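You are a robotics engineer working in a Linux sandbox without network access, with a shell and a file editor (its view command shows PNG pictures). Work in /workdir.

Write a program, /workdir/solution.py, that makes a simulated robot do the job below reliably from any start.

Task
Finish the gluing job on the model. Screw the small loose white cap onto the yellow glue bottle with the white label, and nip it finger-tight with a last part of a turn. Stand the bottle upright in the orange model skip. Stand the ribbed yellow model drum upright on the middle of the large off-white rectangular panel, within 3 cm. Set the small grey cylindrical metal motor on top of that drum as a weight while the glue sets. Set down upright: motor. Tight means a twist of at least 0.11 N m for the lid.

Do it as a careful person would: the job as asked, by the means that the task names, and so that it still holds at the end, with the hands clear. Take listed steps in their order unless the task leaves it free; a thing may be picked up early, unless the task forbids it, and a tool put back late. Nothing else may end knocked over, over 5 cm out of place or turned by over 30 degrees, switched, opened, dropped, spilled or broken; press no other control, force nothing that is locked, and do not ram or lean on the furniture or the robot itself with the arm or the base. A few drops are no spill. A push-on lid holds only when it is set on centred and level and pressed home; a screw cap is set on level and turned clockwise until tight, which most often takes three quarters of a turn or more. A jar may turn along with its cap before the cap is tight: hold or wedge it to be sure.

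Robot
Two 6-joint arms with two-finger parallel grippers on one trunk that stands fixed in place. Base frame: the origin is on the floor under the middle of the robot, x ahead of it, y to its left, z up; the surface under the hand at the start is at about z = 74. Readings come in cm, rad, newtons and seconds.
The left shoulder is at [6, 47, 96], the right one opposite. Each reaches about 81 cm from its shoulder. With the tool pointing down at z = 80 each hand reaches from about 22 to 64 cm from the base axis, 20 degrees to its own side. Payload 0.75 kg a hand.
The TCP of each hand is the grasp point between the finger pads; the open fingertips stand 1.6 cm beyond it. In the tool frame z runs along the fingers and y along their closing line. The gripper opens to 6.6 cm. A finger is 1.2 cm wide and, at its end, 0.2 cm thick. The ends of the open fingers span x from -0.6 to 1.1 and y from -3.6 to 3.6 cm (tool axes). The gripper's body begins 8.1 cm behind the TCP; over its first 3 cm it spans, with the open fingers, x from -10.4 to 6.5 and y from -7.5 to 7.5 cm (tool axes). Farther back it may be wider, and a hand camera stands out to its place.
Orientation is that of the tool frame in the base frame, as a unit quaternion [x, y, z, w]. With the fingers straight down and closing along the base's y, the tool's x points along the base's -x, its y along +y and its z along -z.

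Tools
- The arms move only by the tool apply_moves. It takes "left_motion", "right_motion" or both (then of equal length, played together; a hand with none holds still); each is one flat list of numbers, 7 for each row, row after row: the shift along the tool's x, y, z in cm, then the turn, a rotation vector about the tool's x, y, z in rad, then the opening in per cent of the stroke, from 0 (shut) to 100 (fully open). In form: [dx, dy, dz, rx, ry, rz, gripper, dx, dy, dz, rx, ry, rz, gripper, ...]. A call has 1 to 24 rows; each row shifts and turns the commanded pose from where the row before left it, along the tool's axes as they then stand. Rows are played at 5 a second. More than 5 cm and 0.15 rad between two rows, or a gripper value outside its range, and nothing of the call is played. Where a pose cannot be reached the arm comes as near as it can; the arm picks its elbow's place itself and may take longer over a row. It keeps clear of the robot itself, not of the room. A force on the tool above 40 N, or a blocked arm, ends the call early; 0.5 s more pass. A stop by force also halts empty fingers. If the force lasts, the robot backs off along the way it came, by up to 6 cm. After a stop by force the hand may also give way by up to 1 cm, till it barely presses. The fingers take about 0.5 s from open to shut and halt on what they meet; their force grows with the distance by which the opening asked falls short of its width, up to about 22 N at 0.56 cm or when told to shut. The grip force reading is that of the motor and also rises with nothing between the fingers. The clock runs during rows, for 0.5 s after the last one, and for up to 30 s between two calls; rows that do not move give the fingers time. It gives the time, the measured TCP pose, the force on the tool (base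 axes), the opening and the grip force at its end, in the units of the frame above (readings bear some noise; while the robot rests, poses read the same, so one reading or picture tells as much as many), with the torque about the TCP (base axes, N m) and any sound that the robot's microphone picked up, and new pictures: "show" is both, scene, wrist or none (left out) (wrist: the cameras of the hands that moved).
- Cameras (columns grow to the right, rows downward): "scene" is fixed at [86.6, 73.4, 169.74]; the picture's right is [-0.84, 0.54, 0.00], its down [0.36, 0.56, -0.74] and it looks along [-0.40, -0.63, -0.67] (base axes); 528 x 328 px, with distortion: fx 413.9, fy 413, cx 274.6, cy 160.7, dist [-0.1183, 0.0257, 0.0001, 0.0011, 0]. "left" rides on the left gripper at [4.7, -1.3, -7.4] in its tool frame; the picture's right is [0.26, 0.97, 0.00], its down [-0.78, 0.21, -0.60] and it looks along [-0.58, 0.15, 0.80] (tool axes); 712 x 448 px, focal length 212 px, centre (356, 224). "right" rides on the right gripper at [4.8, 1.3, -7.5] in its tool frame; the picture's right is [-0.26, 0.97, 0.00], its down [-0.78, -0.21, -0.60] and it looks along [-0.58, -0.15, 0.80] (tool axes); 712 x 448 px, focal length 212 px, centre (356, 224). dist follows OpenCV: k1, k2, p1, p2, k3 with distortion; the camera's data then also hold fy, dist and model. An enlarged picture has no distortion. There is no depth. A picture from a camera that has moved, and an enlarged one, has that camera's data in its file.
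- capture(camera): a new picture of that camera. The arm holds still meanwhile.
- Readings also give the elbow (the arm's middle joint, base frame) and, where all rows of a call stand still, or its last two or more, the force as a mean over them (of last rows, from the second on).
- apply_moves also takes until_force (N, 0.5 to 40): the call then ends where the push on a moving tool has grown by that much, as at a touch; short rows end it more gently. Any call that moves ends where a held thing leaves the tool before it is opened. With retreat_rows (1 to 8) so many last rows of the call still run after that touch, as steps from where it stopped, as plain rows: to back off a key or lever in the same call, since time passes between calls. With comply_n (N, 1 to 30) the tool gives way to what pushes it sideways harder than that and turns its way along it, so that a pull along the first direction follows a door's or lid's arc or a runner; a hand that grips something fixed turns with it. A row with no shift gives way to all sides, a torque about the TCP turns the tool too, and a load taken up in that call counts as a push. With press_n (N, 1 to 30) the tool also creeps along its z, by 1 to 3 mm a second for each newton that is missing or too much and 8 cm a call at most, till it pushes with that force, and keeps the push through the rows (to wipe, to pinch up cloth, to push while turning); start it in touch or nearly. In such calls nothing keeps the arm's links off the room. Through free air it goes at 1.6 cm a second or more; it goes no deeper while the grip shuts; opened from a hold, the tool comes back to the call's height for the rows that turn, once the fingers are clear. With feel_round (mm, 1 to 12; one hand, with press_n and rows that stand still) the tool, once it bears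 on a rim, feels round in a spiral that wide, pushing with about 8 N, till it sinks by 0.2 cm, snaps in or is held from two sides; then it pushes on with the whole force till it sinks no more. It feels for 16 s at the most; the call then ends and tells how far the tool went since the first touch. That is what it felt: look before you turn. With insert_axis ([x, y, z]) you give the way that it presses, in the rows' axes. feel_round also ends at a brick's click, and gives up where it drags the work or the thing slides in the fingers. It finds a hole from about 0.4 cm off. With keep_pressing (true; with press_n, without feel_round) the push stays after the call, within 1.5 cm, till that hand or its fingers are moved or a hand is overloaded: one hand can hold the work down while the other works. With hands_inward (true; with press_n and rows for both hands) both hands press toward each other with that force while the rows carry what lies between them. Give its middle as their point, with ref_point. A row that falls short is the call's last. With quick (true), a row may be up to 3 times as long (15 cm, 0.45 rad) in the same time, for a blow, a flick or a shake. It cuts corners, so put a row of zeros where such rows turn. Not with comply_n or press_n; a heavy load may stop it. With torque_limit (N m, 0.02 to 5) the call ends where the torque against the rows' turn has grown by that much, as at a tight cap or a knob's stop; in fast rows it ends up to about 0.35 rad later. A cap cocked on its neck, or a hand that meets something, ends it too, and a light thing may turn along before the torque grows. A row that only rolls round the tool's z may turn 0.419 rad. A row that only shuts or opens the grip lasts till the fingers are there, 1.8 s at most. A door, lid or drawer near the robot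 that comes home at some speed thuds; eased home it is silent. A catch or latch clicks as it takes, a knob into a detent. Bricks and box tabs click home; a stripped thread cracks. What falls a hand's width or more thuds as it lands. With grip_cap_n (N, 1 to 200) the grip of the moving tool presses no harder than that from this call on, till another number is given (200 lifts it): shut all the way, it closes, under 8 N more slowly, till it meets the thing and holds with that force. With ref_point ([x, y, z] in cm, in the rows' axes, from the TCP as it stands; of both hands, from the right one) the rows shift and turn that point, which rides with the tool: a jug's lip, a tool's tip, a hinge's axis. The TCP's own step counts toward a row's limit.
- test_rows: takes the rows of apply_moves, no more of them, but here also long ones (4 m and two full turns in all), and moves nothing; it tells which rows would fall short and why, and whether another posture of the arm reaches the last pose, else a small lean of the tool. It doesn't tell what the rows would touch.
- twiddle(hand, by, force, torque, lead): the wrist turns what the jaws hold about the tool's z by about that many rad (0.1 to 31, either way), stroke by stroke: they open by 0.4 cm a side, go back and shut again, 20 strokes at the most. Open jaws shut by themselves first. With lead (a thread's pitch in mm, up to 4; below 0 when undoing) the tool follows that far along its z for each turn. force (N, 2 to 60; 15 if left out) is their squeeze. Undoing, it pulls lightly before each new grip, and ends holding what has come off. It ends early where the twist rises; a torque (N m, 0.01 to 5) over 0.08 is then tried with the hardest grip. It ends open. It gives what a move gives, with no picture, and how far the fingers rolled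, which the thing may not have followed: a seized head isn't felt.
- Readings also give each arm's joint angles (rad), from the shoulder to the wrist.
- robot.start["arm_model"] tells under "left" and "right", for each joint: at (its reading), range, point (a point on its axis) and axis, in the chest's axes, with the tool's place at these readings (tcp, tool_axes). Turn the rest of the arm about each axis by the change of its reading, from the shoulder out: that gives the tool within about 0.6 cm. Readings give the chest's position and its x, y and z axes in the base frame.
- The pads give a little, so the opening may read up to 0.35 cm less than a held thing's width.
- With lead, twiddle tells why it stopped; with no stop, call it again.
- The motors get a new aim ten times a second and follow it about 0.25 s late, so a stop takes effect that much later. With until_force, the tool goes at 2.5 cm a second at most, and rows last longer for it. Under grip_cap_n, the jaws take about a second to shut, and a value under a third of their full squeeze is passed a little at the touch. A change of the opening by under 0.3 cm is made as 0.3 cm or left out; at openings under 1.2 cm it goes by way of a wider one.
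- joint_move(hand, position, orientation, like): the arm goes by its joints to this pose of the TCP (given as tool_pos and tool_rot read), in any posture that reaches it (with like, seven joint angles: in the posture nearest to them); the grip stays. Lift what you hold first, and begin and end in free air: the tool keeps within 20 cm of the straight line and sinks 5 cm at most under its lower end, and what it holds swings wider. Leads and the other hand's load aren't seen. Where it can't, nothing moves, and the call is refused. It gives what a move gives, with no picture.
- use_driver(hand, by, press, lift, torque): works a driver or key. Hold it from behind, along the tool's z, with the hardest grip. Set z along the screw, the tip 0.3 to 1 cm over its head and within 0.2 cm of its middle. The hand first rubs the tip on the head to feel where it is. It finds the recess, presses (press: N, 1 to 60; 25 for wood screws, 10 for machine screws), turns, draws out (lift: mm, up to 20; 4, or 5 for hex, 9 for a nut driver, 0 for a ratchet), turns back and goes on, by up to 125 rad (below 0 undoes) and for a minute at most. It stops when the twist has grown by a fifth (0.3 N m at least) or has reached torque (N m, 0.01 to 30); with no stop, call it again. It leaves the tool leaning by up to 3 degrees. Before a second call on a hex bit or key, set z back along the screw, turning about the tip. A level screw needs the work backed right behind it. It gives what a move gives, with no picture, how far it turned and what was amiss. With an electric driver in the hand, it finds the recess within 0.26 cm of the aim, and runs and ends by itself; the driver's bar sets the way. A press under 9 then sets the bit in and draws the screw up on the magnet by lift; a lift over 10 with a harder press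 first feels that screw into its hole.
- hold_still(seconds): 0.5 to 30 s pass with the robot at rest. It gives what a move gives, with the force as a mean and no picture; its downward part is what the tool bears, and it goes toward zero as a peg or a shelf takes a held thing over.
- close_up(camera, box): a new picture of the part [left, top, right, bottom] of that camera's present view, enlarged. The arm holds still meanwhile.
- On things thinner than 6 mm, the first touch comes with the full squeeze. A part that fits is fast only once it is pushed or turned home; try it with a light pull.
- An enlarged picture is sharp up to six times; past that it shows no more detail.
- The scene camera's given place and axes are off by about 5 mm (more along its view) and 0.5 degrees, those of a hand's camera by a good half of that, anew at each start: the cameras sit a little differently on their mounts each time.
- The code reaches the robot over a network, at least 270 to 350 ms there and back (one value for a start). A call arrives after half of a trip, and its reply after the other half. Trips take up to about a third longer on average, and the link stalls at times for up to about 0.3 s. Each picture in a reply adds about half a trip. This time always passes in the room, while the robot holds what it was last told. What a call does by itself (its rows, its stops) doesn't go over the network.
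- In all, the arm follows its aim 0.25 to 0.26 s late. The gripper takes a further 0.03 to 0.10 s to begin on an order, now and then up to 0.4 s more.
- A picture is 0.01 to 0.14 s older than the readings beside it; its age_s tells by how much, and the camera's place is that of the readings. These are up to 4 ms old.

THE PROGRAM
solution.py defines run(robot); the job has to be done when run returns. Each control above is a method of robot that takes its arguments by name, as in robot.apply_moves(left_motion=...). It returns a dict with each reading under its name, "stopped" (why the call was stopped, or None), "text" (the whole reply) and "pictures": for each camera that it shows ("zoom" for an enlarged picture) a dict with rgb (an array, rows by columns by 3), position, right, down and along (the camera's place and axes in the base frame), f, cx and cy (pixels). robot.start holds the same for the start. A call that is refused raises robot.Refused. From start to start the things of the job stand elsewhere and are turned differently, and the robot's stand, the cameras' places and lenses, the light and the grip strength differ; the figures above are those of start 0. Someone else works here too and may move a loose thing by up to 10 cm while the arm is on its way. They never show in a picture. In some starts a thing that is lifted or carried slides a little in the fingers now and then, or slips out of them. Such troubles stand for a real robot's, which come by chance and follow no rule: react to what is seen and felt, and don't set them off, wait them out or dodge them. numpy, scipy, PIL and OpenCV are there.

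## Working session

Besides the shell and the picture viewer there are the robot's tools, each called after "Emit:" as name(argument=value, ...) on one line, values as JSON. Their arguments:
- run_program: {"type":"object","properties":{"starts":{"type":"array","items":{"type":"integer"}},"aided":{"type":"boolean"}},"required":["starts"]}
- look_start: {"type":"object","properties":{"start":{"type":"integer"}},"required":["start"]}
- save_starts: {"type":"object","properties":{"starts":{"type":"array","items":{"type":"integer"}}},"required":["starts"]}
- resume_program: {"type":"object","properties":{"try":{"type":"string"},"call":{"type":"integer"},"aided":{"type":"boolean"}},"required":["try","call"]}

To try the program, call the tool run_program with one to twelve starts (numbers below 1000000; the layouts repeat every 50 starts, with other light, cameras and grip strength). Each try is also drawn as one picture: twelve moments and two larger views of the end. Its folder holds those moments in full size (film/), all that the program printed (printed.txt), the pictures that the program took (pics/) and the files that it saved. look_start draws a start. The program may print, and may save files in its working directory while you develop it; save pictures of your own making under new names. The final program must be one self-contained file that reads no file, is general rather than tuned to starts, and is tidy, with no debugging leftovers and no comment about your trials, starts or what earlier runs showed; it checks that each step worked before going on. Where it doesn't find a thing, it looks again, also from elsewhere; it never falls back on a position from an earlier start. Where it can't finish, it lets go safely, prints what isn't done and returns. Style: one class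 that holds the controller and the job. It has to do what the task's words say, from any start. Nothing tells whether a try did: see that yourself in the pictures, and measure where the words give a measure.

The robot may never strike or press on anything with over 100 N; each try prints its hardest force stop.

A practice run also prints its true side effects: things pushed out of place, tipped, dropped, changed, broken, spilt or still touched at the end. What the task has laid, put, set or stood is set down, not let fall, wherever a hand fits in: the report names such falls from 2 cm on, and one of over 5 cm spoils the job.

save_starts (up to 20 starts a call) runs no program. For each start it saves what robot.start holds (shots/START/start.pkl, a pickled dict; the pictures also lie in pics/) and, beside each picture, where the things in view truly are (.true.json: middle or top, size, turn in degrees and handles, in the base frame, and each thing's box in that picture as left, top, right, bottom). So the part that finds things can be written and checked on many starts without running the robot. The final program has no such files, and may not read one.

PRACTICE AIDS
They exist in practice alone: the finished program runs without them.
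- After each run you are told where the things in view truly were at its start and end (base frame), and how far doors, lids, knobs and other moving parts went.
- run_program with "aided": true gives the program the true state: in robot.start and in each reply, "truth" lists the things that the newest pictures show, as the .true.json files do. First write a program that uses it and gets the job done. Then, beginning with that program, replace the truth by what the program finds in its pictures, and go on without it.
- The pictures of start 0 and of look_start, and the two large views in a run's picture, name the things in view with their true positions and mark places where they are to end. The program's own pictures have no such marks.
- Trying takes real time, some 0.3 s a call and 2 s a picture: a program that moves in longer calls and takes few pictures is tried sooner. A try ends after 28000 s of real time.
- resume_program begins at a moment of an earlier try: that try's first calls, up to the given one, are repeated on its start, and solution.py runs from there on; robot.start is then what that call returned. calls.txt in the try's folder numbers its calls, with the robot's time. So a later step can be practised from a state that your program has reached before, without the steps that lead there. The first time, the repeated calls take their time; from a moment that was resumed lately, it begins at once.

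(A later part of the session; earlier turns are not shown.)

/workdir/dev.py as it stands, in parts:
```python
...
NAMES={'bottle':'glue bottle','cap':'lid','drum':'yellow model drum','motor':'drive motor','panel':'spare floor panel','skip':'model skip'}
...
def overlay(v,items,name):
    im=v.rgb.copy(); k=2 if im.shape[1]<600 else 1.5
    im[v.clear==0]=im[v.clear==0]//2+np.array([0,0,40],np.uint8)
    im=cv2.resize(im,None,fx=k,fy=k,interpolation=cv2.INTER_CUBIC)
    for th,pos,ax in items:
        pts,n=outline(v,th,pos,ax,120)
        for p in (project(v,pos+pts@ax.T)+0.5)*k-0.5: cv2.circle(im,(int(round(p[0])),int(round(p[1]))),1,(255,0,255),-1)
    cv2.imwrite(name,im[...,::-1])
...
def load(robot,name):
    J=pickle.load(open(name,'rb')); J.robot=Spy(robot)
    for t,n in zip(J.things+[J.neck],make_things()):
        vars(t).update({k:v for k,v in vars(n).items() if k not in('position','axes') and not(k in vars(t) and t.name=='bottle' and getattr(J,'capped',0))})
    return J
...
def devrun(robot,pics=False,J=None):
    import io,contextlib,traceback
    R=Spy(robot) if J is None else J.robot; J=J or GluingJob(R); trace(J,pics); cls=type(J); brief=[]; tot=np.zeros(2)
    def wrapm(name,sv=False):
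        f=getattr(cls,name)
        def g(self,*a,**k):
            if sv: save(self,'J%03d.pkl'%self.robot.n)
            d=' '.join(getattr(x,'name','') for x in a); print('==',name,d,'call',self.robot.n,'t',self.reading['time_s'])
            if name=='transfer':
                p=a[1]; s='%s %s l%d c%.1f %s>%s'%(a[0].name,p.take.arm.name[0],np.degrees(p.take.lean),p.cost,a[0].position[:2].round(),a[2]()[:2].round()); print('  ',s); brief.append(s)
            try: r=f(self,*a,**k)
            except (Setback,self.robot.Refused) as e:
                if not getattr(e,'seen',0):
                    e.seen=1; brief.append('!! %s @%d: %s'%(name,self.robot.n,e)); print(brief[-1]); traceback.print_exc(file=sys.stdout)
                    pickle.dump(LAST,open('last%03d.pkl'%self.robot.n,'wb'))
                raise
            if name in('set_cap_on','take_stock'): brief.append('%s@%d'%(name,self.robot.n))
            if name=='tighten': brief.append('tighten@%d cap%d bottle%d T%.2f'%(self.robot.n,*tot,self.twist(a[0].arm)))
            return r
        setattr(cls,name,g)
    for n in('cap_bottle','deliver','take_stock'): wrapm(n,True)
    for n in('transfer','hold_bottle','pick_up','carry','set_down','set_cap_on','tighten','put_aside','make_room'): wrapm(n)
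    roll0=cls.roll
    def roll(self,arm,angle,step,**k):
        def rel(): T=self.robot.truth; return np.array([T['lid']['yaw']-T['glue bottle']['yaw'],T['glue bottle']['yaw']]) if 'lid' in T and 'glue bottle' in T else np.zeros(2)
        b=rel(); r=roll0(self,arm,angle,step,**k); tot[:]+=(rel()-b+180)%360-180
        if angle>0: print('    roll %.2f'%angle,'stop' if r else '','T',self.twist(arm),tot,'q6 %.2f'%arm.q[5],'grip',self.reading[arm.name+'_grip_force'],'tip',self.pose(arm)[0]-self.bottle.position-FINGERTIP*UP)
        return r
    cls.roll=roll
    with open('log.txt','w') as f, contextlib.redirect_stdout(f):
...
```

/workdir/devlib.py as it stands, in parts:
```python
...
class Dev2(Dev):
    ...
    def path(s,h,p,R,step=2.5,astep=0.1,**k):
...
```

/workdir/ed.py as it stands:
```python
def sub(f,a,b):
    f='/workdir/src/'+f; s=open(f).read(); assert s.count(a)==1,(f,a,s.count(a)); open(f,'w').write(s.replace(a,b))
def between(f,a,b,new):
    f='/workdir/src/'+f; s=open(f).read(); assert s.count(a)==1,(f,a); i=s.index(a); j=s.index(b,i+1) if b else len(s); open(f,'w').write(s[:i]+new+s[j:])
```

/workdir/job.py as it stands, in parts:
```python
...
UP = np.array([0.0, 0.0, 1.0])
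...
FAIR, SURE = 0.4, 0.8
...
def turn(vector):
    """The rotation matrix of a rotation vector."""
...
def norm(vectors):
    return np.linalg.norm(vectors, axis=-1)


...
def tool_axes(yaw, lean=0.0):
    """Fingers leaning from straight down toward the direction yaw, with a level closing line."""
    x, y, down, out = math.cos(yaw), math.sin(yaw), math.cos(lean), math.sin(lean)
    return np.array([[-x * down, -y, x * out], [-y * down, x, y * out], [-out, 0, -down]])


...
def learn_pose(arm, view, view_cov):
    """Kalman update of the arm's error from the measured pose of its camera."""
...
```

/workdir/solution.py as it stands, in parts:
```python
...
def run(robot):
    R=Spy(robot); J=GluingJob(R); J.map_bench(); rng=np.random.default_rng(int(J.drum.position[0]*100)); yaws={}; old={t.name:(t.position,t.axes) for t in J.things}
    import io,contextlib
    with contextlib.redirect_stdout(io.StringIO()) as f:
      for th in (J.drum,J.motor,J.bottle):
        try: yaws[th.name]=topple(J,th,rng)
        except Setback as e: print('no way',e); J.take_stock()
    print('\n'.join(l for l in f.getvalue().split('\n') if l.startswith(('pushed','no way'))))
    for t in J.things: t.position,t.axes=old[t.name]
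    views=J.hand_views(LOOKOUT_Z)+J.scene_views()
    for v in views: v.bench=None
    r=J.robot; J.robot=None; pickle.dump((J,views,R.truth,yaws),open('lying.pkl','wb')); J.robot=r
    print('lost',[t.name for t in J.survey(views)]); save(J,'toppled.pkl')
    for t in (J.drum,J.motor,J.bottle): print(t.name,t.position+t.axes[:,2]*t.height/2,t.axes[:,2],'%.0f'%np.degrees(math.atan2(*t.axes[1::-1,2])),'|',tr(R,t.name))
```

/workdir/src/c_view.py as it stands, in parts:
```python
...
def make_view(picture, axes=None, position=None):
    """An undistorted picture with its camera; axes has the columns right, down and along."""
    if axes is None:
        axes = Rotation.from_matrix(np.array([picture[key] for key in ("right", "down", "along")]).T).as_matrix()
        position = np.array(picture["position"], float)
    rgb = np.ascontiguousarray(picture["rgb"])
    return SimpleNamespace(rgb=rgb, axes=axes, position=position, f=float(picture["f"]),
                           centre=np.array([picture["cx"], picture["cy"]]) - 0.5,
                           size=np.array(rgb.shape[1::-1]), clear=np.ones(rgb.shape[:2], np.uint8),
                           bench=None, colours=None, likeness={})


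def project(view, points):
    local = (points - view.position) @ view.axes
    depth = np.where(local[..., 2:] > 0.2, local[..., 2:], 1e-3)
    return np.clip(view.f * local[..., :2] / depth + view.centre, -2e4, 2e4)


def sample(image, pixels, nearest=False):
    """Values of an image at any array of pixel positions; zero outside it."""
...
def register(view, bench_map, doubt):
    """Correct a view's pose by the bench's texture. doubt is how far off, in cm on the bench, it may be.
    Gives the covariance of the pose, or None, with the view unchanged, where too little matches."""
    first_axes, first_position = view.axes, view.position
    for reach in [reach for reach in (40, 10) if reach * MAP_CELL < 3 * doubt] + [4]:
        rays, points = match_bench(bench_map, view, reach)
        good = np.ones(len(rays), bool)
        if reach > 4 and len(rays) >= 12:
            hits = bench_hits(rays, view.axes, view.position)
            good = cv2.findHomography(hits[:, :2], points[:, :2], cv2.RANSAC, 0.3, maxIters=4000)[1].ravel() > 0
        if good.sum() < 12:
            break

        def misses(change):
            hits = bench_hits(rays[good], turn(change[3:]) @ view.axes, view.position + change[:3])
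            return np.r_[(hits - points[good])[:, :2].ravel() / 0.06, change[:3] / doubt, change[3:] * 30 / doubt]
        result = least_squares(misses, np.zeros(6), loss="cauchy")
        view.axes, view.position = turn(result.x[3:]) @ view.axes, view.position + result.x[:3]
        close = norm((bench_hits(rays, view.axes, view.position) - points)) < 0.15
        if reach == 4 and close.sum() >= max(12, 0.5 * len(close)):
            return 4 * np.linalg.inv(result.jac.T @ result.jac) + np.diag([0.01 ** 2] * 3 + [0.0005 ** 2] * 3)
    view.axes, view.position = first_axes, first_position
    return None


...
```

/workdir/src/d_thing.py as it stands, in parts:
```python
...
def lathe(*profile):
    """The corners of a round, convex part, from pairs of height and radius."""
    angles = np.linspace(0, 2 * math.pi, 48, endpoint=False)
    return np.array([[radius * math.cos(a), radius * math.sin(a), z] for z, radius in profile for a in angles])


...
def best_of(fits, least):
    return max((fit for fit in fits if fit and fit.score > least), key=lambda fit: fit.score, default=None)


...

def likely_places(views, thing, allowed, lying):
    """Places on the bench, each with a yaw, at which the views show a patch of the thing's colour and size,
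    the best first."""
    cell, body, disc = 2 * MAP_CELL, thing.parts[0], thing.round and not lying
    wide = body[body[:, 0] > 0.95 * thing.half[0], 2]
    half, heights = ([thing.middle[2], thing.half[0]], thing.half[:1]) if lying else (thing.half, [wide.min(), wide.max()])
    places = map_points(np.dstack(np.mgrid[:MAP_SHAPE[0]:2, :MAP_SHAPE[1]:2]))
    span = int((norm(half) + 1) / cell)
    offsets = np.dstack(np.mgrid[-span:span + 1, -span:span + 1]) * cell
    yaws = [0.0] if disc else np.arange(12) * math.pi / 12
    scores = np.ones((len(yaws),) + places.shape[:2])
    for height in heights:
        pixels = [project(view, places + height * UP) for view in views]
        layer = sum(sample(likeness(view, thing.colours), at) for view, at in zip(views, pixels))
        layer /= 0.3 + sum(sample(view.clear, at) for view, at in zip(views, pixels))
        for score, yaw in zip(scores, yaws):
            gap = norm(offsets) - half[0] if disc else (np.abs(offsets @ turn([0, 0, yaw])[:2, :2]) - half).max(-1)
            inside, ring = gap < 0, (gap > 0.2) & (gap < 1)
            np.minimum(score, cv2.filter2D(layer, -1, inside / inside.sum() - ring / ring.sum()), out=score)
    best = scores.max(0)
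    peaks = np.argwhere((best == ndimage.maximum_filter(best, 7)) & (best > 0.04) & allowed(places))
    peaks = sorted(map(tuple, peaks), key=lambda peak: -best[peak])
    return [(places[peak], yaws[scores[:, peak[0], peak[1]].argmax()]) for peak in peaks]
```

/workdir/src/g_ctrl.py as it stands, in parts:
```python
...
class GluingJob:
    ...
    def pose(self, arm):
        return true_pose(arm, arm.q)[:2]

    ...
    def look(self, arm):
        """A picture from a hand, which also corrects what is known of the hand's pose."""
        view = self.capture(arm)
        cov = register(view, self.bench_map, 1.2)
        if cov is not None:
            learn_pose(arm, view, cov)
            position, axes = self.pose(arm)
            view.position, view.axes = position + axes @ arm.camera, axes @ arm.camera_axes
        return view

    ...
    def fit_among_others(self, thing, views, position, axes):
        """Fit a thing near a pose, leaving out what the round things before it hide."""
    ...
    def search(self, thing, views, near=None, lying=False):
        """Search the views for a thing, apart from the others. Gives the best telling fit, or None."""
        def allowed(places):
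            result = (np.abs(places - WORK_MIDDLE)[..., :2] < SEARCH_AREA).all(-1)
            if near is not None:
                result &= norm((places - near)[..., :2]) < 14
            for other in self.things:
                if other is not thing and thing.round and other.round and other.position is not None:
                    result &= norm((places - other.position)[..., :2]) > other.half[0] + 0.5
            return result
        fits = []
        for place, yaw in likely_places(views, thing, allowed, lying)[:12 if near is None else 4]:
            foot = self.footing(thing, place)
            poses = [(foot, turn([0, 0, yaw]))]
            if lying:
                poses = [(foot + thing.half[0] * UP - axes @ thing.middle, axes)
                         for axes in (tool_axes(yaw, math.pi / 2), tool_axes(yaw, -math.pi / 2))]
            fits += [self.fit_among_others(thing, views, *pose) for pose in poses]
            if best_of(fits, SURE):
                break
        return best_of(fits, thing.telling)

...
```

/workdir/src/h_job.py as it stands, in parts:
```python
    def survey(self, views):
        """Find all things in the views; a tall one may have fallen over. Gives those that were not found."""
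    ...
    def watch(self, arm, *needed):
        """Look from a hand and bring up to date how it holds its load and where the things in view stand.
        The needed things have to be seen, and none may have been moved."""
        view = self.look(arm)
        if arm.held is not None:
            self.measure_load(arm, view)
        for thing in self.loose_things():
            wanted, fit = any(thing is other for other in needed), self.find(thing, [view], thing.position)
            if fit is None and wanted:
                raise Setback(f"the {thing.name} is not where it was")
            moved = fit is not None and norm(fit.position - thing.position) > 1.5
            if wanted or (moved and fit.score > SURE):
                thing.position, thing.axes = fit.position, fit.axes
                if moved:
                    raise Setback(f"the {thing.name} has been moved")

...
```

View /workdir/v/ends.png

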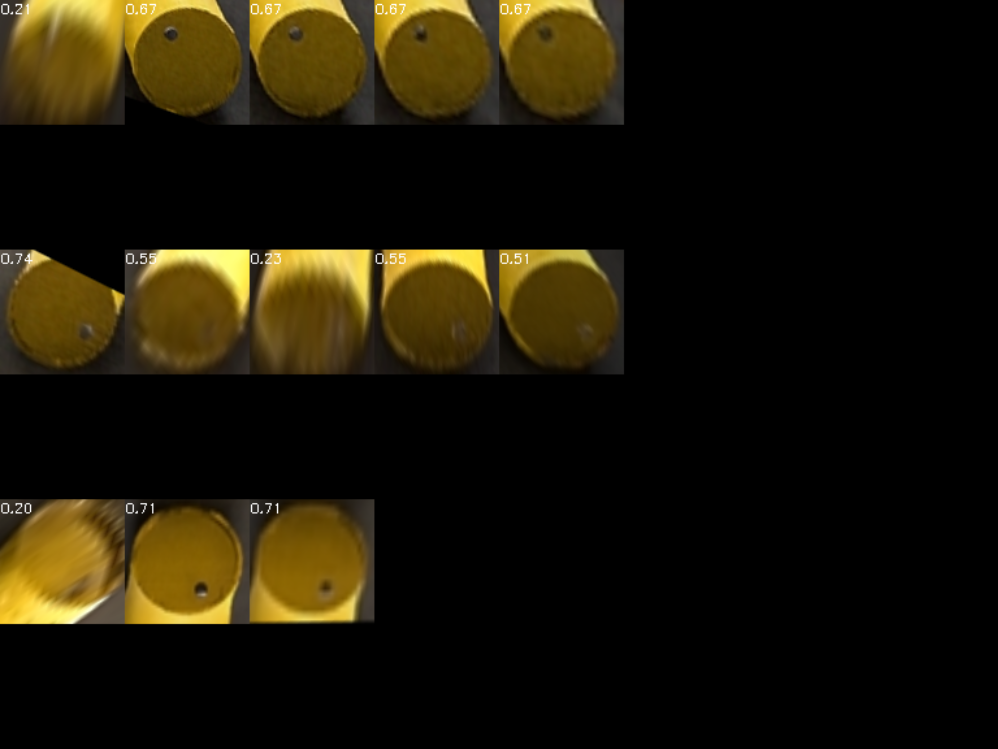

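```bash
cd /workdir && cat > /tmp/e3.py <<'E'
import sys; sys.path.insert(0,'/workdir')
from ed import *
sub('d_thing.py','def likely_places','''def bung_sign(views, drum, fit):
    """Above zero where the views show the grey bung on a fit's top, below zero where they show a plain face."""
    ring, signs = fit.position + lathe(*((drum.height, radius) for radius in (1.1, 1.3, 1.5))) @ fit.axes.T, []
    for view in views:
        sight, pixels = view.position - ring.mean(0), project(view, ring)
        if view.f * (sight @ fit.axes[:, 2]) / (sight @ sight) > 3.5 and sample(view.clear, pixels).all():
            red, _, blue = sample(view.rgb, pixels).T
            greyness = blue / (red + 10.0)
            signs.append(greyness.max() - np.median(greyness) - 0.15)
    return max(signs, default=0.0)


def likely_places''')
between('g_ctrl.py','            poses = [(foot, turn','            if best_of(fits, SURE)','''            if lying:
                both = [self.fit_among_others(thing, views, foot + thing.half[0] * UP - axes @ thing.middle, axes)
                        for axes in (tool_axes(yaw, math.pi / 2), tool_axes(yaw, -math.pi / 2))]
                fits += [max(both, key=functools.partial(bung_sign, views, thing))] if thing is self.drum else both
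            else:
                fits.append(self.fit_among_others(thing, views, foot, turn([0, 0, yaw])))
''')
sub('g_ctrl.py','''        if cov is not None:
            learn_pose(arm, view, cov)
            position, axes = self.pose(arm)
''','''        if cov is not None:
            learn_pose(arm, view, cov)
            position, axes = self.pose(arm)
''')
sub('c_view.py','bench=None, colours=None, likeness={})','matched=False, bench=None, colours=None, likeness={})')
sub('c_view.py','''            return 4 * np.linalg.inv''','''            view.matched = True
            return 4 * np.linalg.inv''')
sub('h_job.py','if wanted or (moved and fit.score > SURE):','if wanted or (moved and fit.score > SURE and view.matched):')
E
python3 /tmp/e3.py && sh build.sh && cat > t25.py <<'E'
from dev import *
import glob
for f in sorted(glob.glob(sys.argv[1]+'/lying.pkl')):
    J,views,T,yaws=pickle.load(open(f,'rb')); J.survey(views); d=J.drum
    if not yaws.get('drum'): continue
    o=SimpleNamespace(position=d.position+d.axes[:,2]*d.height,axes=d.axes*[1,-1,-1])
    print(f,'dir ok',d.axes[:2,2]@[np.cos(yaws['drum']),np.sin(yaws['drum'])],[np.array([bung_sign([v],d,x) for v in views]) for x in (d,o)])
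E
python3 t25.py 'runs/042*'; sed -i 's/    import io,contextlib$/    import io,contextlib; J.watch=lambda *a: J.look(a[0])/; s/^    for t in J.things: t.position,t.axes=old/    del J.watch\n&/' solution.py; cat >> solution.py <<'E'
    devrun(R,False,J)
E
sed -i "s/for n in('cap_bottle','deliver','take_stock'): wrapm/for n in('cap_bottle','deliver','take_stock','stand_up'): wrapm/; s/'put_aside','make_room'): wrapm/'put_aside','make_room','lay_down'): wrapm/; s/if name in('set_cap_on','take_stock'): brief.append('%s@%d'%(name,self.robot.n))/if name in('set_cap_on','take_stock','stand_up','lay_down'): brief.append('%s@%d'%(name+(' '+d if name=='stand_up' else ''),self.robot.n))/" dev.py
```

```text
runs/042_start1/lying.pkl dir ok 0.9999999144378297 [array([0.  , 0.  , 0.  , 0.  , 0.  , 0.  , 0.52, 0.42, 0.26, 0.  , 0.  , 0.09]), array([0., 0., 0., 0., 0., 0., 0., 0., 0., 0., 0., 0.])]
runs/042_start3/lying.pkl dir ok 0.999541686593935 [array([0.  , 0.  , 0.  , 0.  , 0.  , 0.  , 0.15, 0.  , 0.  , 0.  , 0.  , 0.  ]), array([0., 0., 0., 0., 0., 0., 0., 0., 0., 0., 0., 0.])]
runs/042_start5/lying.pkl dir ok 0.9998156079331221 [array([0.  , 0.  , 0.  , 0.  , 0.  , 0.  , 0.4 , 0.  , 0.  , 0.  , 0.  , 0.18]), array([0., 0., 0., 0., 0., 0., 0., 0., 0., 0., 0., 0.])]
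```

Emit:
run_program(starts=[1,3,5,8], aided=true)

```text
start 1: the program ran to its end; ended at 832 s after 433 calls; force stops 0; side effects: drum tipped; picture: runs/043_start1/film.png
truly, at the start (base frame, cm): glue bottle middle [40.7, -6.3, 78.9], turned -88.0 degrees; model skip middle [58.0, -19.5, 76.3], turned 0.0 degrees; yellow model drum middle [29.2, -15.1, 77.1], turned 136.0 degrees; spare floor panel middle [39.3, 16.4, 74.4], turned -36.0 degrees; drive motor middle [47.0, -7.2, 76.8], turned -50.0 degrees; lid middle [49.0, 2.0, 74.8], turned -90.0 degrees; stray screw middle [53.0, 15.5, 74.2], turned -35.0 degrees; spare wheel middle [57.0, -44.5, 75.1], turned -90.0 degrees; model timber middle [63.5, -33.8, 74.7], turned -85.0 degrees; model timber middle [66.0, -27.5, 74.7], turned -104.0 degrees; model timber middle [65.0, -36.0, 74.7], turned -86.0 degrees; cup of nuts middle [70.5, -18.5, 77.0], turned -90.0 degrees; paint brush middle [66.4, 9.1, 74.5], turned 5.0 degrees; green battery middle [58.0, -55.0, 75.0], turned -86.0 degrees
truly, at the end (base frame, cm): glue bottle middle [58.1, -19.2, 79.3], turned -124.0 degrees; model skip middle [58.0, -19.5, 76.3], turned 0.0 degrees; yellow model drum middle [39.4, 16.3, 77.9], turned -79.0 degrees; spare floor panel middle [39.3, 16.4, 74.4], turned -36.0 degrees; drive motor middle [39.3, 16.3, 83.9], turned -57.0 degrees; near cab door middle [27.5, -74.5, 89.9], turned to 0.0 degrees (shut 0.0, open 80.0); stray screw middle [54.1, -38.1, 74.2], turned 20.0 degrees; far cab door middle [44.9, -74.5, 89.9], turned to 0.0 degrees (shut 0.0, open 80.0); spare wheel middle [57.0, -44.5, 75.1], turned -90.0 degrees; stray screw middle [53.2, -25.7, 74.2], turned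 -106.0 degrees; loading ramp middle [57.0, 47.7, 74.6], turned -90.0 degrees; lid middle [58.1, -19.2, 83.7], turned -110.0 degrees; truck front wheels middle [36.2, -76.5, 78.3], turned to -0.0 degrees (shut 0.0, open 360.0); green battery middle [58.0, -55.0, 75.0], turned -86.0 degrees; model truck middle [36.2, -95.7, 88.5], turned -90.0 degrees
truly, parts that move: near cab door turns from 0 (shut) to 80 (open) degrees: 0 at the start, 0 to 0 on the way, 0 at the end; far cab door turns from 0 (shut) to 80 (open) degrees: 0 at the start, 0 to 0 on the way, 0 at the end; truck front wheels turns from 0 (shut) to 360 (open) degrees: -0 at the start, -0 to -0 on the way, -0 at the end
pushed drum toward -13 drum [30.0, -2.7] z[73.8, 78.5] yaw 79.0 tilt 90 
no way motor
no way the left arm stopped: stopped in row 6 (left hand): the held thing left the tool; the commanded pose is now the measured one
lost ['drum']
saved toppled.pkl at call 105
drum [ 28.63 -14.74  77.15] [0. 0. 1.] 0 | drum [30.0, -2.7] z[73.8, 78.5] yaw 79.0 tilt 90 
motor [46.46 -6.94 76.8 ] [0. 0. 1.] 0 | motor [47.0, -7.2] z[74.0, 79.6] yaw -50.0 tilt 0 
bottle [39.04 -6.94 78.9 ] [0. 0. 1.] 0 | bottle [39.6, -7.2] z[74.0, 83.8] yaw -95.0 tilt 0 
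cap r l20 c2.7 [49.  2.]>[ 46. -16.] | set_cap_on@165 | tighten@197 cap-290 bottle-5 T0.35 | bottle r l10 c0.6 [39. -7.]>[ 57. -19.] | drum l l28 c2.2 [ 29. -15.]>[39. 17.] | !! pick_up @237: the drum is not where it was | take_stock@273 | lay_down@294 | stand_up drum@294 | stand_up drum@320 | drum l l0 c0.0 [32.  2.]>[39. 17.] | motor l l35 c2.2 [46. -7.]>[39. 17.] | !! carry @363: the left arm stopped: stopped in row 7 (left hand): the held thing left the tool; the commanded pose is now the measured one | take_stock@388 | motor l l20 c1.1 [45. -2.]>[39. 17.] | take_stock@433
open: []

start 3: the program crashed; ended at 163 s after 82 calls; force stops 0; side effects: motor tipped; drum tipped; glue yellow is still touched; picture: runs/043_start3/film.png
truly, at the start (base frame, cm): glue bottle middle [39.7, -16.7, 78.9], turned -26.0 degrees; model skip middle [50.1, -16.8, 76.3], turned 12.0 degrees; yellow model drum middle [45.5, -28.3, 77.1], turned 31.0 degrees; spare floor panel middle [45.3, 24.5, 74.4], turned -180.0 degrees; drive motor middle [35.9, 10.4, 76.8], turned -97.0 degrees; lid middle [49.0, 2.0, 74.8], turned -90.0 degrees
truly, at the end (base frame, cm): glue bottle middle [39.2, -15.0, 83.3], turned -46.0 degrees; model skip middle [50.1, -16.8, 76.3], turned 12.0 degrees; yellow model drum middle [33.2, -33.1, 76.1], turned 154.0 degrees; spare floor panel middle [45.3, 24.5, 74.4], turned -180.0 degrees; drive motor middle [38.7, -2.8, 75.9], turned 64.0 degrees; stray screw middle [53.2, -25.7, 74.2], turned -106.0 degrees; lid middle [49.0, 2.0, 74.8], turned -90.0 degrees; stray screw middle [54.1, -38.1, 74.2], turned 20.0 degrees; model timber middle [66.0, -27.5, 74.7], turned -104.0 degrees; yellow duster middle [67.3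, -4.4, 74.0], its own corners [[57.3, 6.0, 74.1], [56.7, -13.8, 74.1], [76.6, -14.4, 74.2], [77.2, 5.3, 74.1]], 100% lying open; model timber middle [63.5, -33.8, 74.7], turned -85.0 degrees; cup of nuts middle [70.5, -18.5, 77.0], turned -90.0 degrees; model timber middle [65.0, -36.0, 74.7], turned -86.0 degrees; spare wheel middle [57.0, -44.5, 75.1], turned -90.0 degrees; stray screw middle [53.0, 15.5, 74.2], turned -35.0 degrees; stray screw middle [51.4, 34.3, 74.2], turned -111.0 degrees
truly, parts that move: near cab door turns from 0 (shut) to 80 (open) degrees: 0 at the start, 0 to 0 on the way, 0 at the end; far cab door turns from 0 (shut) to 80 (open) degrees: 0 at the start, 0 to 0 on the way, 0 at the end; truck front wheels turns from 0 (shut) to 360 (open) degrees: -0 at the start, -0 to -0 on the way, -0 at the end
Traceback (most recent call last):
  File "solution.py", line 21, in run
    try: yaws[th.name]=topple(J,th,rng)
                       ~~~~~~^^^^^^^^^^
  File "solution.py", line 13, in topple
    J.pick_up(th,take); p,ax=grasp_pose(lv,spot); J.travel(arm,p+2*UP,ax); J.look(arm); J.settle(arm,p,ax,0.3); J.let_go(arm,STROKE,7); J.park(arm)
                                                  ~~~~~~~~^^^^^^^^^^^^^^^
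  File "/workdir/job.py", line 906, in travel
    self.sweep(arm, last)
    ~~~~~~~~~~^^^^^^^^^^^
  File "/workdir/job.py", line 888, in sweep
    reply = self.robot.joint_move(hand=arm.name, position=position.tolist(), like=np.insert(leave, 2, 0).tolist(),
  File "/workdir/dev.py", line 21, in g
    r=f(**k); s.n+=1; s.keep(r); s.last=r
Refused: it found no way there; nothing moved

start 5: the program crashed; ended at 79 s after 36 calls; force stops 0; side effects: drum is still touched; picture: runs/043_start5/film.png
truly, at the start (base frame, cm): glue bottle middle [47.2, -13.7, 78.9], turned 155.0 degrees; model skip middle [58.0, -24.5, 76.3], turned 0.0 degrees; yellow model drum middle [44.1, -27.5, 77.1], turned -90.0 degrees; spare floor panel middle [41.5, 17.3, 74.4], turned 81.0 degrees; drive motor middle [32.8, -4.2, 76.8], turned -74.0 degrees; lid middle [49.0, -3.0, 74.8], turned -90.0 degrees; stray screw middle [53.2, -30.7, 74.2], turned -106.0 degrees; stray screw middle [51.4, 29.3, 74.2], turned -111.0 degrees; paint brush middle [66.4, 4.1, 74.5], turned 5.0 degrees; paint stirrer middle [69.1, 8.4, 74.4], turned -10.0 degrees; model timber middle [63.5, -38.8, 74.7], turned -85.0 degrees; model timber middle [66.0, -32.5, 74.7], turned -104.0 degrees; yellow duster middle [67.3, -9.4, 74.0], its own corners [[57.3, 1.0, 74.1], [56.7, -18.8, 74.1], [76.6, -19.4, 74.2], [77.2, 0.3, 74.1]], 100% lying open; spare wheel middle [57.0, -49.5, 75.1], turned -90.0 degrees; cup of nuts middle [70.5, -23.5, 77.0], turned -90.0 degrees
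truly, at the end (base frame, cm): glue bottle middle [47.2, -13.7, 78.9], turned 155.0 degrees; model skip middle [58.0, -24.5, 76.3], turned 0.0 degrees; yellow model drum middle [43.2, -25.9, 83.3], turned -71.0 degrees; spare floor panel middle [41.5, 17.3, 74.4], turned 81.0 degrees; drive motor middle [32.8, -4.2, 76.8], turned -74.0 degrees; stray screw middle [53.2, -30.7, 74.2], turned -106.0 degrees; lid middle [49.0, -3.0, 74.8], turned -90.0 degrees; model timber middle [66.0, -32.5, 74.7], turned -104.0 degrees; model timber middle [63.5, -38.8, 74.7], turned -85.0 degrees; model timber middle [65.0, -41.0, 74.7], turned -86.0 degrees; cup of nuts middle [70.5, -23.5, 77.0], turned -90.0 degrees; spare wheel middle [57.0, -49.5, 75.1], turned -90.0 degrees; yellow duster middle [67.3, -9.4, 74.0], its own corners [[57.3, 1.0, 74.1], [56.7, -18.8, 74.1], [76.6, -19.4, 74.2], [77.2, 0.3, 74.1]], 100% lying open; model pallet middle [67.5, -50.5, 74.5], turned -99.0 degrees; green battery middle [58.0, -60.0, 75.0], turned -86.0 degrees; stray screw middle [53.0, 10.5, 74.2], turned -35.0 degrees
truly, parts that move: near cab door turns from 0 (shut) to 80 (open) degrees: 0 at the start, 0 to 0 on the way, 0 at the end
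Traceback (most recent call last):
  File "solution.py", line 21, in run
    try: yaws[th.name]=topple(J,th,rng)
                       ~~~~~~^^^^^^^^^^
  File "solution.py", line 13, in topple
    J.pick_up(th,take); p,ax=grasp_pose(lv,spot); J.travel(arm,p+2*UP,ax); J.look(arm); J.settle(arm,p,ax,0.3); J.let_go(arm,STROKE,7); J.park(arm)
                                                  ~~~~~~~~^^^^^^^^^^^^^^^
  File "/workdir/job.py", line 906, in travel
    self.sweep(arm, last)
    ~~~~~~~~~~^^^^^^^^^^^
  File "/workdir/job.py", line 888, in sweep
    reply = self.robot.joint_move(hand=arm.name, position=position.tolist(), like=np.insert(leave, 2, 0).tolist(),
  File "/workdir/dev.py", line 21, in g
    r=f(**k); s.n+=1; s.keep(r); s.last=r
Refused: it found no way there; nothing moved

start 8: the program ran to its end; ended at 572 s after 253 calls; force stops 0; side effects: motor tipped; glue yellow tipped; drum tipped; picture: runs/043_start8/film.png
truly, at the start (base frame, cm): glue bottle middle [44.9, -1.9, 78.9], turned -149.0 degrees; model skip middle [63.0, -14.5, 76.3], turned 0.0 degrees; yellow model drum middle [52.0, -15.7, 77.1], turned 133.0 degrees; spare floor panel middle [49.1, 19.9, 74.4], turned -82.0 degrees; drive motor middle [36.9, -3.7, 76.8], turned 177.0 degrees; lid middle [54.0, 7.0, 74.8], turned -90.0 degrees
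truly, at the end (base frame, cm): model skip middle [63.0, -14.5, 76.3], turned 0.0 degrees; yellow model drum middle [53.5, -30.5, 76.1], turned -178.0 degrees; spare floor panel middle [49.1, 19.9, 74.4], turned -82.0 degrees; drive motor middle [41.5, -10.5, 75.9], turned 34.0 degrees; near cab door middle [32.5, -69.5, 89.9], turned to 0.0 degrees (shut 0.0, open 80.0); far cab door middle [49.9, -69.5, 89.9], turned to 0.0 degrees (shut 0.0, open 80.0); truck front wheels middle [41.2, -71.5, 78.3], turned to -0.0 degrees (shut 0.0, open 360.0); model truck middle [41.2, -90.7, 88.5], turned -90.0 degrees
truly, parts that move: near cab door turns from 0 (shut) to 80 (open) degrees: 0 at the start, 0 to 0 on the way, 0 at the end; far cab door turns from 0 (shut) to 80 (open) degrees: 0 at the start, 0 to 0 on the way, 0 at the end; truck front wheels turns from 0 (shut) to 360 (open) degrees: -0 at the start, -0 to -0 on the way, -0 at the end
pushed drum toward 93 drum [53.5, -30.5] z[73.1, 79.0] yaw -178.0 tilt 90 
pushed motor toward -55 motor [41.5, -10.5] z[73.2, 78.5] yaw 34.0 tilt 90 
pushed bottle toward 8 bottle [36.3, 57.5] z[73.9, 78.1] yaw 93.0 tilt 90 
      truth 98 glue bottle [36.3, 57.5, 76.0] > [27.8, 96.1, 2.0] tilt 90
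      truth 99 glue bottle [27.8, 96.1, 2.0] > [26.1, 98.3, 2.0] tilt 90
      truth 100 glue bottle [26.1, 98.3, 2.0] > [24.2, 100.8, 2.0] tilt 90
      truth 101 glue bottle [24.2, 100.8, 2.0] > [25.2, 99.5, 2.0] tilt 90
      truth 102 glue bottle [25.2, 99.5, 2.0] > [24.4, 100.6, 2.0] tilt 90
      truth 104 glue bottle [24.1, 101.0, 2.0] > [34.5, 87.2, 2.0] tilt 90
      truth 105 glue bottle [34.5, 87.2, 2.0] > [31.5, 91.0, 2.0] tilt 90
      truth 106 glue bottle [31.5, 91.0, 2.0] > [32.5, 89.8, 2.0] tilt 90
      truth 107 glue bottle [32.5, 89.8, 2.0] > [23.4, 101.5, 2.0] tilt 90
      truth 108 glue bottle [23.4, 101.5, 2.0] > [26.3, 97.8, 2.0] tilt 90
      truth 109 glue bottle [26.3, 97.8, 2.0] > [23.5, 101.3, 2.0] tilt 90
      truth 111 glue bottle [23.4, 101.5, 2.0] > [35.8, 85.9, 2.0] tilt 90
      truth 112 glue bottle [35.8, 85.9, 2.0] > [32.3, 90.2, 2.0] tilt 90
      truth 114 glue bottle [32.3, 90.2, 2.0] > [36.3, 85.3, 2.0] tilt 90
      truth 115 glue bottle [36.3, 85.3, 2.0] > [39.4, 81.4, 2.0] tilt 90
      truth 116 glue bottle [39.4, 81.4, 2.0] > [40.7, 79.8, 2.0] tilt 90
      truth 117 glue bottle [40.7, 79.8, 2.0] > [42.7, 77.4, 2.0] tilt 90
lost []
saved toppled.pkl at call 117
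drum [ 53.68 -30.53  76.1 ] [-0.03  1.   -0.  ] 92 | drum [53.5, -30.5] z[73.1, 79.0] yaw -178.0 tilt 90 
motor [ 41.55 -10.44  75.84] [ 0.56 -0.83 -0.  ] -56 | motor [41.5, -10.5] z[73.2, 78.5] yaw 34.0 tilt 90 
bottle [ 53.7  -32.08  76.02] [ 0.05 -1.   -0.  ] -87 | bottle [42.7, 77.4] z[-0.4, 4.4] yaw 129.0 tilt 90 
!! make_room @117: there is no room to move the drum | !! take_stock @151: not found: drum | !! take_stock @185: not found: drum | !! take_stock @219: not found: drum | !! take_stock @253: not found: drum
open: ['stand the drum up again', 'stand the bottle up again', 'stand the motor up again', 'screw the cap on', 'stand the bottle on the skip', 'stand the drum on the panel', 'stand the motor on the drum']
```

```bash
cd /workdir && grep -n "truth.*drum" runs/043_start1/log.txt | tail -22; tail -5 runs/043_start5/calls.txt | cut -c1-400; tail -3 runs/043_start3/calls.txt | cut -c1-400; cat > t26.py <<'E'
from dev import *
J,views,T,yaws=pickle.load(open(sys.argv[1]+'/lying.pkl','rb')); th=getattr(J,sys.argv[2]); print(T[NAMES[th.name]])
f0=job.fit_outline; fs=[]
def f(*a):
    r=f0(*a); 
    if a[1] is th: print(a[2],a[3][:,2],'>',r.position,r.axes[:,2],'%.2f'%r.score); fs.append(r)
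    return r
job.fit_outline=f
print([t.name for t in J.survey(views)])
c=np.array(T[NAMES[th.name]]['centre']); b=min(fs,key=lambda r:norm(r.position+r.axes@th.middle-c)); ims=[]
for v in views:
    p=project(v,c)
    if (p>0).all() and (p<v.size).all():
        overlay(v,[(th,b.position,b.axes)],'v/o.png'); im=cv2.imread('v/o.png'); k=im.shape[1]/v.size[0]; r=6*v.f/norm(v.position-c)*k
        ims.append(cv2.resize(cv2.getRectSubPix(im,(int(2*r),)*2,tuple(map(float,p*k))),(250,250)))
ims+=[ims[0]*0]*(-len(ims)%4); cv2.imwrite('v/o.png',np.vstack([np.hstack(ims[i:i+4]) for i in range(0,len(ims),4)]))
E
python3 t26.py runs/043_start1 drum
```

```text
144:      truth 283 yellow model drum [30.0, -2.7, 76.1] > [30.1, -2.7, 78.1] tilt 90
149:      truth 285 yellow model drum [30.1, -2.7, 78.1] > [30.1, -2.7, 83.5] tilt 90
150:      truth 286 yellow model drum [30.1, -2.7, 83.5] > [30.3, -4.2, 83.0] tilt 92
151:      truth 287 yellow model drum [30.3, -4.2, 83.0] > [31.5, -3.5, 82.9] tilt 92
152:      truth 288 yellow model drum [31.5, -3.5, 82.9] > [31.7, -3.7, 77.4] tilt 92
155:      truth 290 yellow model drum [31.7, -3.7, 77.4] > [31.7, -3.7, 76.2] tilt 92
165:      truth 304 yellow model drum [31.6, -3.7, 76.1] > [31.5, -3.7, 78.1] tilt 90
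169:      truth 306 yellow model drum [31.5, -3.7, 78.1] > [31.5, -3.6, 89.6] tilt 90
170:      truth 307 yellow model drum [31.5, -3.6, 89.6] > [35.6, -0.4, 85.2] tilt 145
171:      truth 308 yellow model drum [35.6, -0.4, 85.2] > [32.7, 1.4, 85.9] tilt 175
172:      truth 309 yellow model drum [32.7, 1.4, 85.9] > [32.5, 1.7, 88.3] tilt 180
173:      truth 310 yellow model drum [32.5, 1.7, 88.3] > [32.8, 1.8, 80.1] tilt 179
177:      truth 312 yellow model drum [32.8, 1.8, 80.0] > [32.3, 1.8, 79.1] tilt 179
181:      truth 314 yellow model drum [32.3, 1.8, 79.0] > [32.4, 1.6, 77.8] tilt 179
195:      truth 335 yellow model drum [32.5, 1.6, 77.2] > [32.6, 1.5, 79.4] tilt 180
199:      truth 337 yellow model drum [32.6, 1.5, 79.4] > [37.1, 11.2, 80.9] tilt 180
202:      truth 339 yellow model drum [37.1, 11.2, 80.9] > [39.2, 16.4, 80.5] tilt 180
207:      truth 341 yellow model drum [39.2, 16.4, 80.5] > [39.4, 16.4, 78.2] tilt 179
31 72.3 s apply_moves
32 73.9 s apply_moves
33 74.3 s capture
34 76.7 s apply_moves
35 78.9 s apply_moves
79 157.4 s capture
80 159.9 s apply_moves
81 162.2 s apply_moves
{'name': 'yellow model drum', 'centre': [30.0, -2.7, 76.1], 'size': [4.2, 4.2, 6.3], 'yaw': 79.0, 'tilt': 90, 'foot_top_z': [73.8, 78.5]}
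[ 28.63 -14.74  74.  ] [0. 0. 1.] > [ 28.63 -14.74  74.  ] [0. 0. 1.] 0.00
[38.93 16.68 74.8 ] [0. 0. 1.] > [38.87 16.51 74.8 ] [0. 0. 1.] 0.00
[58.75 -6.   74.  ] [0. 0. 1.] > [59.02 -5.31 74.  ] [0. 0. 1.] 0.06
[59.  2. 74.] [0. 0. 1.] > [58.98  1.98 74.  ] [0. 0. 1.] 0.11
[59.75  5.5  74.  ] [0. 0. 1.] > [59.68  4.64 74.  ] [0. 0. 1.] 0.06
[ 68.75 -43.    74.  ] [0. 0. 1.] > [ 68.53 -43.62  74.  ] [0. 0. 1.] 0.14
[28. -1. 74.] [0. 0. 1.] > [28.41 -1.35 74.  ] [0. 0. 1.] 0.21
[ 59.5  -36.75  74.  ] [0. 0. 1.] > [ 59.79 -36.95  74.  ] [0. 0. 1.] 0.05
[ 67.5 -12.5  74. ] [0. 0. 1.] > [ 67.16 -12.48  74.  ] [0. 0. 1.] 0.13
[30.5 -1.5 74. ] [0. 0. 1.] > [30.64 -1.69 74.  ] [0. 0. 1.] 0.22
[ 58. -37.  74.] [0. 0. 1.] > [ 57.61 -37.13  74.  ] [0. 0. 1.] 0.02
[59.   -0.75 74.  ] [0. 0. 1.] > [58.85 -0.57 74.  ] [0. 0. 1.] 0.05
[ 65.   -12.25  74.  ] [0. 0. 1.] > [ 64.56 -12.25  74.  ] [0. 0. 1.] 0.14
[59.   -3.25 74.  ] [0. 0. 1.] > [58.7  -3.25 74.  ] [0. 0. 1.] 0.05
[27.18 -5.29 76.1 ] [ 0.26  0.97 -0.  ] > [25.9  -6.43 76.1 ] [ 0.42  0.91 -0.  ] 0.24
[28.82  0.79 76.1 ] [-0.26 -0.97 -0.  ] > [28.53 -0.73 76.1 ] [-0.43 -0.9  -0.  ] 0.23
[30.18 -5.79 76.1 ] [ 0.26  0.97 -0.  ] > [30.58 -4.15 76.1 ] [ 0.31  0.95 -0.  ] 0.26
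[31.82  0.29 76.1 ] [-0.26 -0.97 -0.  ] > [32.54  1.85 76.1 ] [-0.31 -0.95 -0.  ] 0.26
[ 58.23 -46.23  76.1 ] [-0.71  0.71 -0.  ] > [ 57.14 -45.16  76.1 ] [-0.71  0.7  -0.  ] 0.17
[ 53.77 -41.77  76.1 ] [ 0.71 -0.71 -0.  ] > [ 52.67 -40.73  76.1 ] [ 0.71 -0.7  -0.  ] 0.16
[57.35  5.5  76.1 ] [ 1.  0. -0.] > [57.95  4.94 76.1 ] [ 1.   -0.01 -0.  ] 0.25
[63.65  5.5  76.1 ] [-1. -0. -0.] > [64.25  4.85 76.1 ] [-1.    0.01 -0.  ] 0.25
[ 68.54 -42.82  76.1 ] [-0.97  0.26 -0.  ] > [ 69.12 -43.23  76.1 ] [-0.98  0.18 -0.  ] 0.13
[ 62.46 -41.18  76.1 ] [ 0.97 -0.26 -0.  ] > [ 62.95 -42.07  76.1 ] [ 0.98 -0.19 -0.  ] 0.13
[ 65.5  -47.15  76.1 ] [ 0.  1. -0.] > [ 65.48 -47.56  76.1 ] [ 0.02  1.   -0.  ] 0.42
[ 65.5  -40.85  76.1 ] [-0. -1. -0.] > [ 65.57 -41.26  76.1 ] [-0.02 -1.   -0.  ] 0.42
[ 34.67 -14.48  76.1 ] [ 0.5   0.87 -0.  ] > [ 35.36 -13.63  76.1 ] [ 0.46  0.89 -0.  ] 0.10
[37.83 -9.02 76.1 ] [-0.5  -0.87 -0.  ] > [38.27 -8.04 76.1 ] [-0.46 -0.89 -0.  ] 0.09
[64.68 34.96 76.1 ] [ 0.26  0.97 -0.  ] > [64.67 35.18 76.1 ] [ 0.28  0.96 -0.  ] 0.11
[66.32 41.04 76.1 ] [-0.26 -0.97 -0.  ] > [66.44 41.22 76.1 ] [-0.28 -0.96 -0.  ] 0.11
[59.85  5.5  76.1 ] [ 1.  0. -0.] > [59.88  4.94 76.1 ] [ 1.   -0.03 -0.  ] 0.13
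[66.15  5.5  76.1 ] [-1. -0. -0.] > [66.06  4.76 76.1 ] [-1.    0.03 -0.  ] 0.13
[54.85 -9.75 76.1 ] [ 1.  0. -0.] > [55.07 -8.53 76.1 ] [ 1.   -0.03 -0.  ] 0.11
[61.15 -9.75 76.1 ] [-1. -0. -0.] > [61.44 -8.73 76.1 ] [-1.    0.04 -0.  ] 0.11
[ 55.35 -34.    76.1 ] [ 1.  0. -0.] > [ 55.84 -34.43  76.1 ] [ 1.    0.06 -0.  ] 0.13
[ 61.65 -34.    76.1 ] [-1. -0. -0.] > [ 62.12 -34.07  76.1 ] [-1.   -0.06 -0.  ] 0.13
[ 59.1  -33.75  76.1 ] [ 1.  0. -0.] > [ 59.28 -34.46  76.1 ] [ 0.99 -0.12 -0.  ] 0.11
[ 65.4  -33.75  76.1 ] [-1. -0. -0.] > [ 65.39 -34.64  76.1 ] [-1.    0.04 -0.  ] 0.15
['drum']
```

View /workdir/v/o.png

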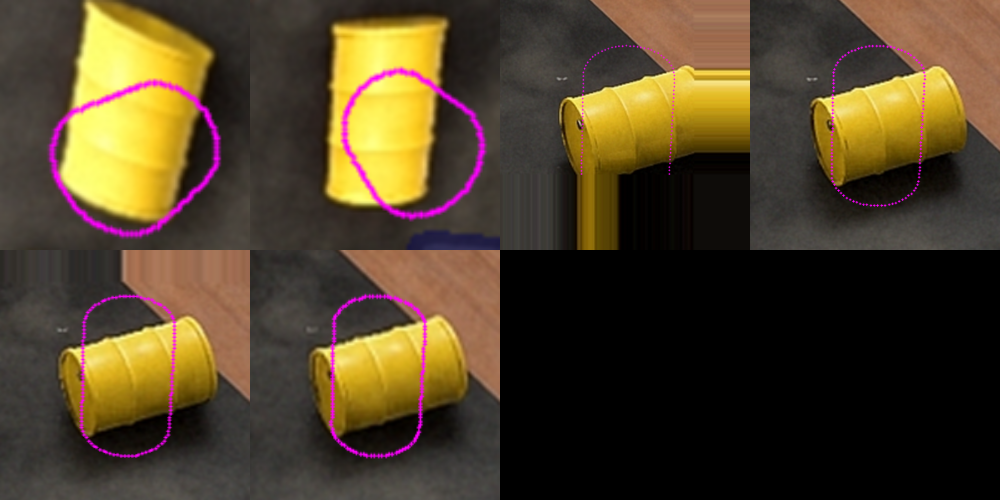

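```bash
cd /workdir && sed -n 128,172p runs/043_start1/log.txt | cut -c1-200; ls runs/043_start1/*.pkl; python3 - <<'E'
from dev import *
for n in ('J273','J294'):
    J=pickle.load(open('runs/043_start1/%s.pkl'%n,'rb')); print(J.drum.position,J.drum.axes[:,2])
E
```

```text
  look 29 call 248 right [ 27.25  -9.14 100.37] shift [ 0.04 -0.08 -0.08] 0.3deg
  look 30 call 250 right [ 35.96 -24.04 102.62] shift [ 0.1  -0.12  0.03] 0.0deg
  look 31 call 252 right [ 44.   -10.96 100.96] shift [-0.02  0.1  -0.  ] 0.0deg
  look 32 call 261 left [27.26  9.32 93.78] shift [-0.03  0.02  0.02] 0.1deg
  look 33 call 263 left [35.66 24.01 95.66] shift [-0.02  0.05  0.1 ] 0.1deg
  look 34 call 265 left [43.96 10.97 94.03] shift [ 0.05  0.03 -0.04] 0.1deg
  look 35 call 268 right [27.04 -8.9  93.69] shift [-0.04  0.04  0.01] 0.2deg
  look 36 call 270 right [ 35.84 -24.18  95.81] shift [ 0.01 -0.03 -0.04] 0.1deg
  look 37 call 272 right [ 43.87 -10.76  93.98] shift [0.02 0.   0.06] 0.1deg
saved J273.pkl at call 273
== stand_up drum call 273 t 536.3
== pick_up drum  call 273 t 536.3
  look 38 call 277 right [28.09 -2.01 83.07] shift [-0.13  0.03  0.12] 0.5deg
    seen drum [32.6  -2.97 76.1 ] d [-0.03  0.01] true [30.0, -2.7, 76.1]
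  look 39 call 280 right [28.16 -2.13 77.55] shift [-0.07 -0.   -0.05] 0.1deg
    seen drum [32.58 -3.   76.1 ] d [-0.02 -0.02] true [30.0, -2.7, 76.1]
      truth 283 yellow model drum [30.0, -2.7, 76.1] > [30.1, -2.7, 78.1] tilt 90
  look 40 call 284 right [28.23 -2.09 78.84] shift [ 0.09 -0.02 -0.  ] 0.1deg
    load drum [4.53 0.03 0.67] d [-0.01  0.03 -0.07] tilt [-11.29 -56.17] z 78.19 true [75.8, 80.5] 90 score 0.98 w 4.08 all [0.96, 0.98]
== put_aside right call 284 t 572.2
== lay_down right   call 284 t 572.2
      truth 285 yellow model drum [30.1, -2.7, 78.1] > [30.1, -2.7, 83.5] tilt 90
      truth 286 yellow model drum [30.1, -2.7, 83.5] > [30.3, -4.2, 83.0] tilt 92
      truth 287 yellow model drum [30.3, -4.2, 83.0] > [31.5, -3.5, 82.9] tilt 92
      truth 288 yellow model drum [31.5, -3.5, 82.9] > [31.7, -3.7, 77.4] tilt 92
  look 41 call 289 right [32.17 -4.28 78.29] shift [ 0.01 -0.05 -0.04] 0.3deg
    load drum [4.48 0.   1.08] d [-0.05 -0.03  0.42] tilt [37.62 43.09] z 77.18 true [74.8, 80.0] 92 score 1.00 w 4.05 all [0.97, 1.0]
      truth 290 yellow model drum [31.7, -3.7, 77.4] > [31.7, -3.7, 76.2] tilt 92
  look 42 call 294 right [32.19 -4.26 82.88] shift [0.02 0.   0.03] 0.3deg
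    seen drum [28.68 -1.33 76.1 ] d [-0.15 -0.02] true [31.5, -3.7, 76.1]
saved J294.pkl at call 294
== stand_up drum call 294 t 594.0
== pick_up drum  call 294 t 594.0
  look 43 call 298 right [32.38 -4.36 82.58] shift [-0.04  0.04 -0.05] 0.2deg
    seen drum [28.66 -1.29 76.1 ] d [-0.01  0.04] true [31.5, -3.7, 76.1]
  look 44 call 300 right [32.31 -4.56 77.32] shift [ 0.01  0.   -0.01] 0.0deg
    seen drum [28.66 -1.29 76.1 ] d [-0. -0.] true [31.5, -3.7, 76.1]
      truth 304 yellow model drum [31.6, -3.7, 76.1] > [31.5, -3.7, 78.1] tilt 90
  look 45 call 305 right [32.21 -4.41 78.8 ] shift [-0.   -0.04  0.05] 0.0deg
    load drum [3.83 0.02 2.75] d [-0.01  0.02 -0.01] tilt [36.87 43.85] z 78.18 true [75.6, 80.7] 90 score 0.99 w 4.05 all [0.99, 0.99]
== put_aside right call 305 t 611.0
      truth 306 yellow model drum [31.5, -3.7, 78.1] > [31.5, -3.6, 89.6] tilt 90
      truth 307 yellow model drum [31.5, -3.6, 89.6] > [35.6, -0.4, 85.2] tilt 145
      truth 308 yellow model drum [35.6, -0.4, 85.2] > [32.7, 1.4, 85.9] tilt 175
      truth 309 yellow model drum [32.7, 1.4, 85.9] > [32.5, 1.7, 88.3] tilt 180
runs/043_start1/J105.pkl
runs/043_start1/J125.pkl
runs/043_start1/J209.pkl
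runs/043_start1/J232.pkl
runs/043_start1/J237.pkl
runs/043_start1/J273.pkl
runs/043_start1/J294.pkl
runs/043_start1/J320.pkl
runs/043_start1/J349.pkl
runs/043_start1/J363.pkl
runs/043_start1/J388.pkl
runs/043_start1/J412.pkl
runs/043_start1/last237.pkl
runs/043_start1/last363.pkl
runs/043_start1/lying.pkl
runs/043_start1/toppled.pkl
[32.63 -2.99 76.1 ] [-0.98  0.2  -0.  ]
[28.68 -1.33 76.1 ] [ 0.76 -0.65 -0.  ]
```

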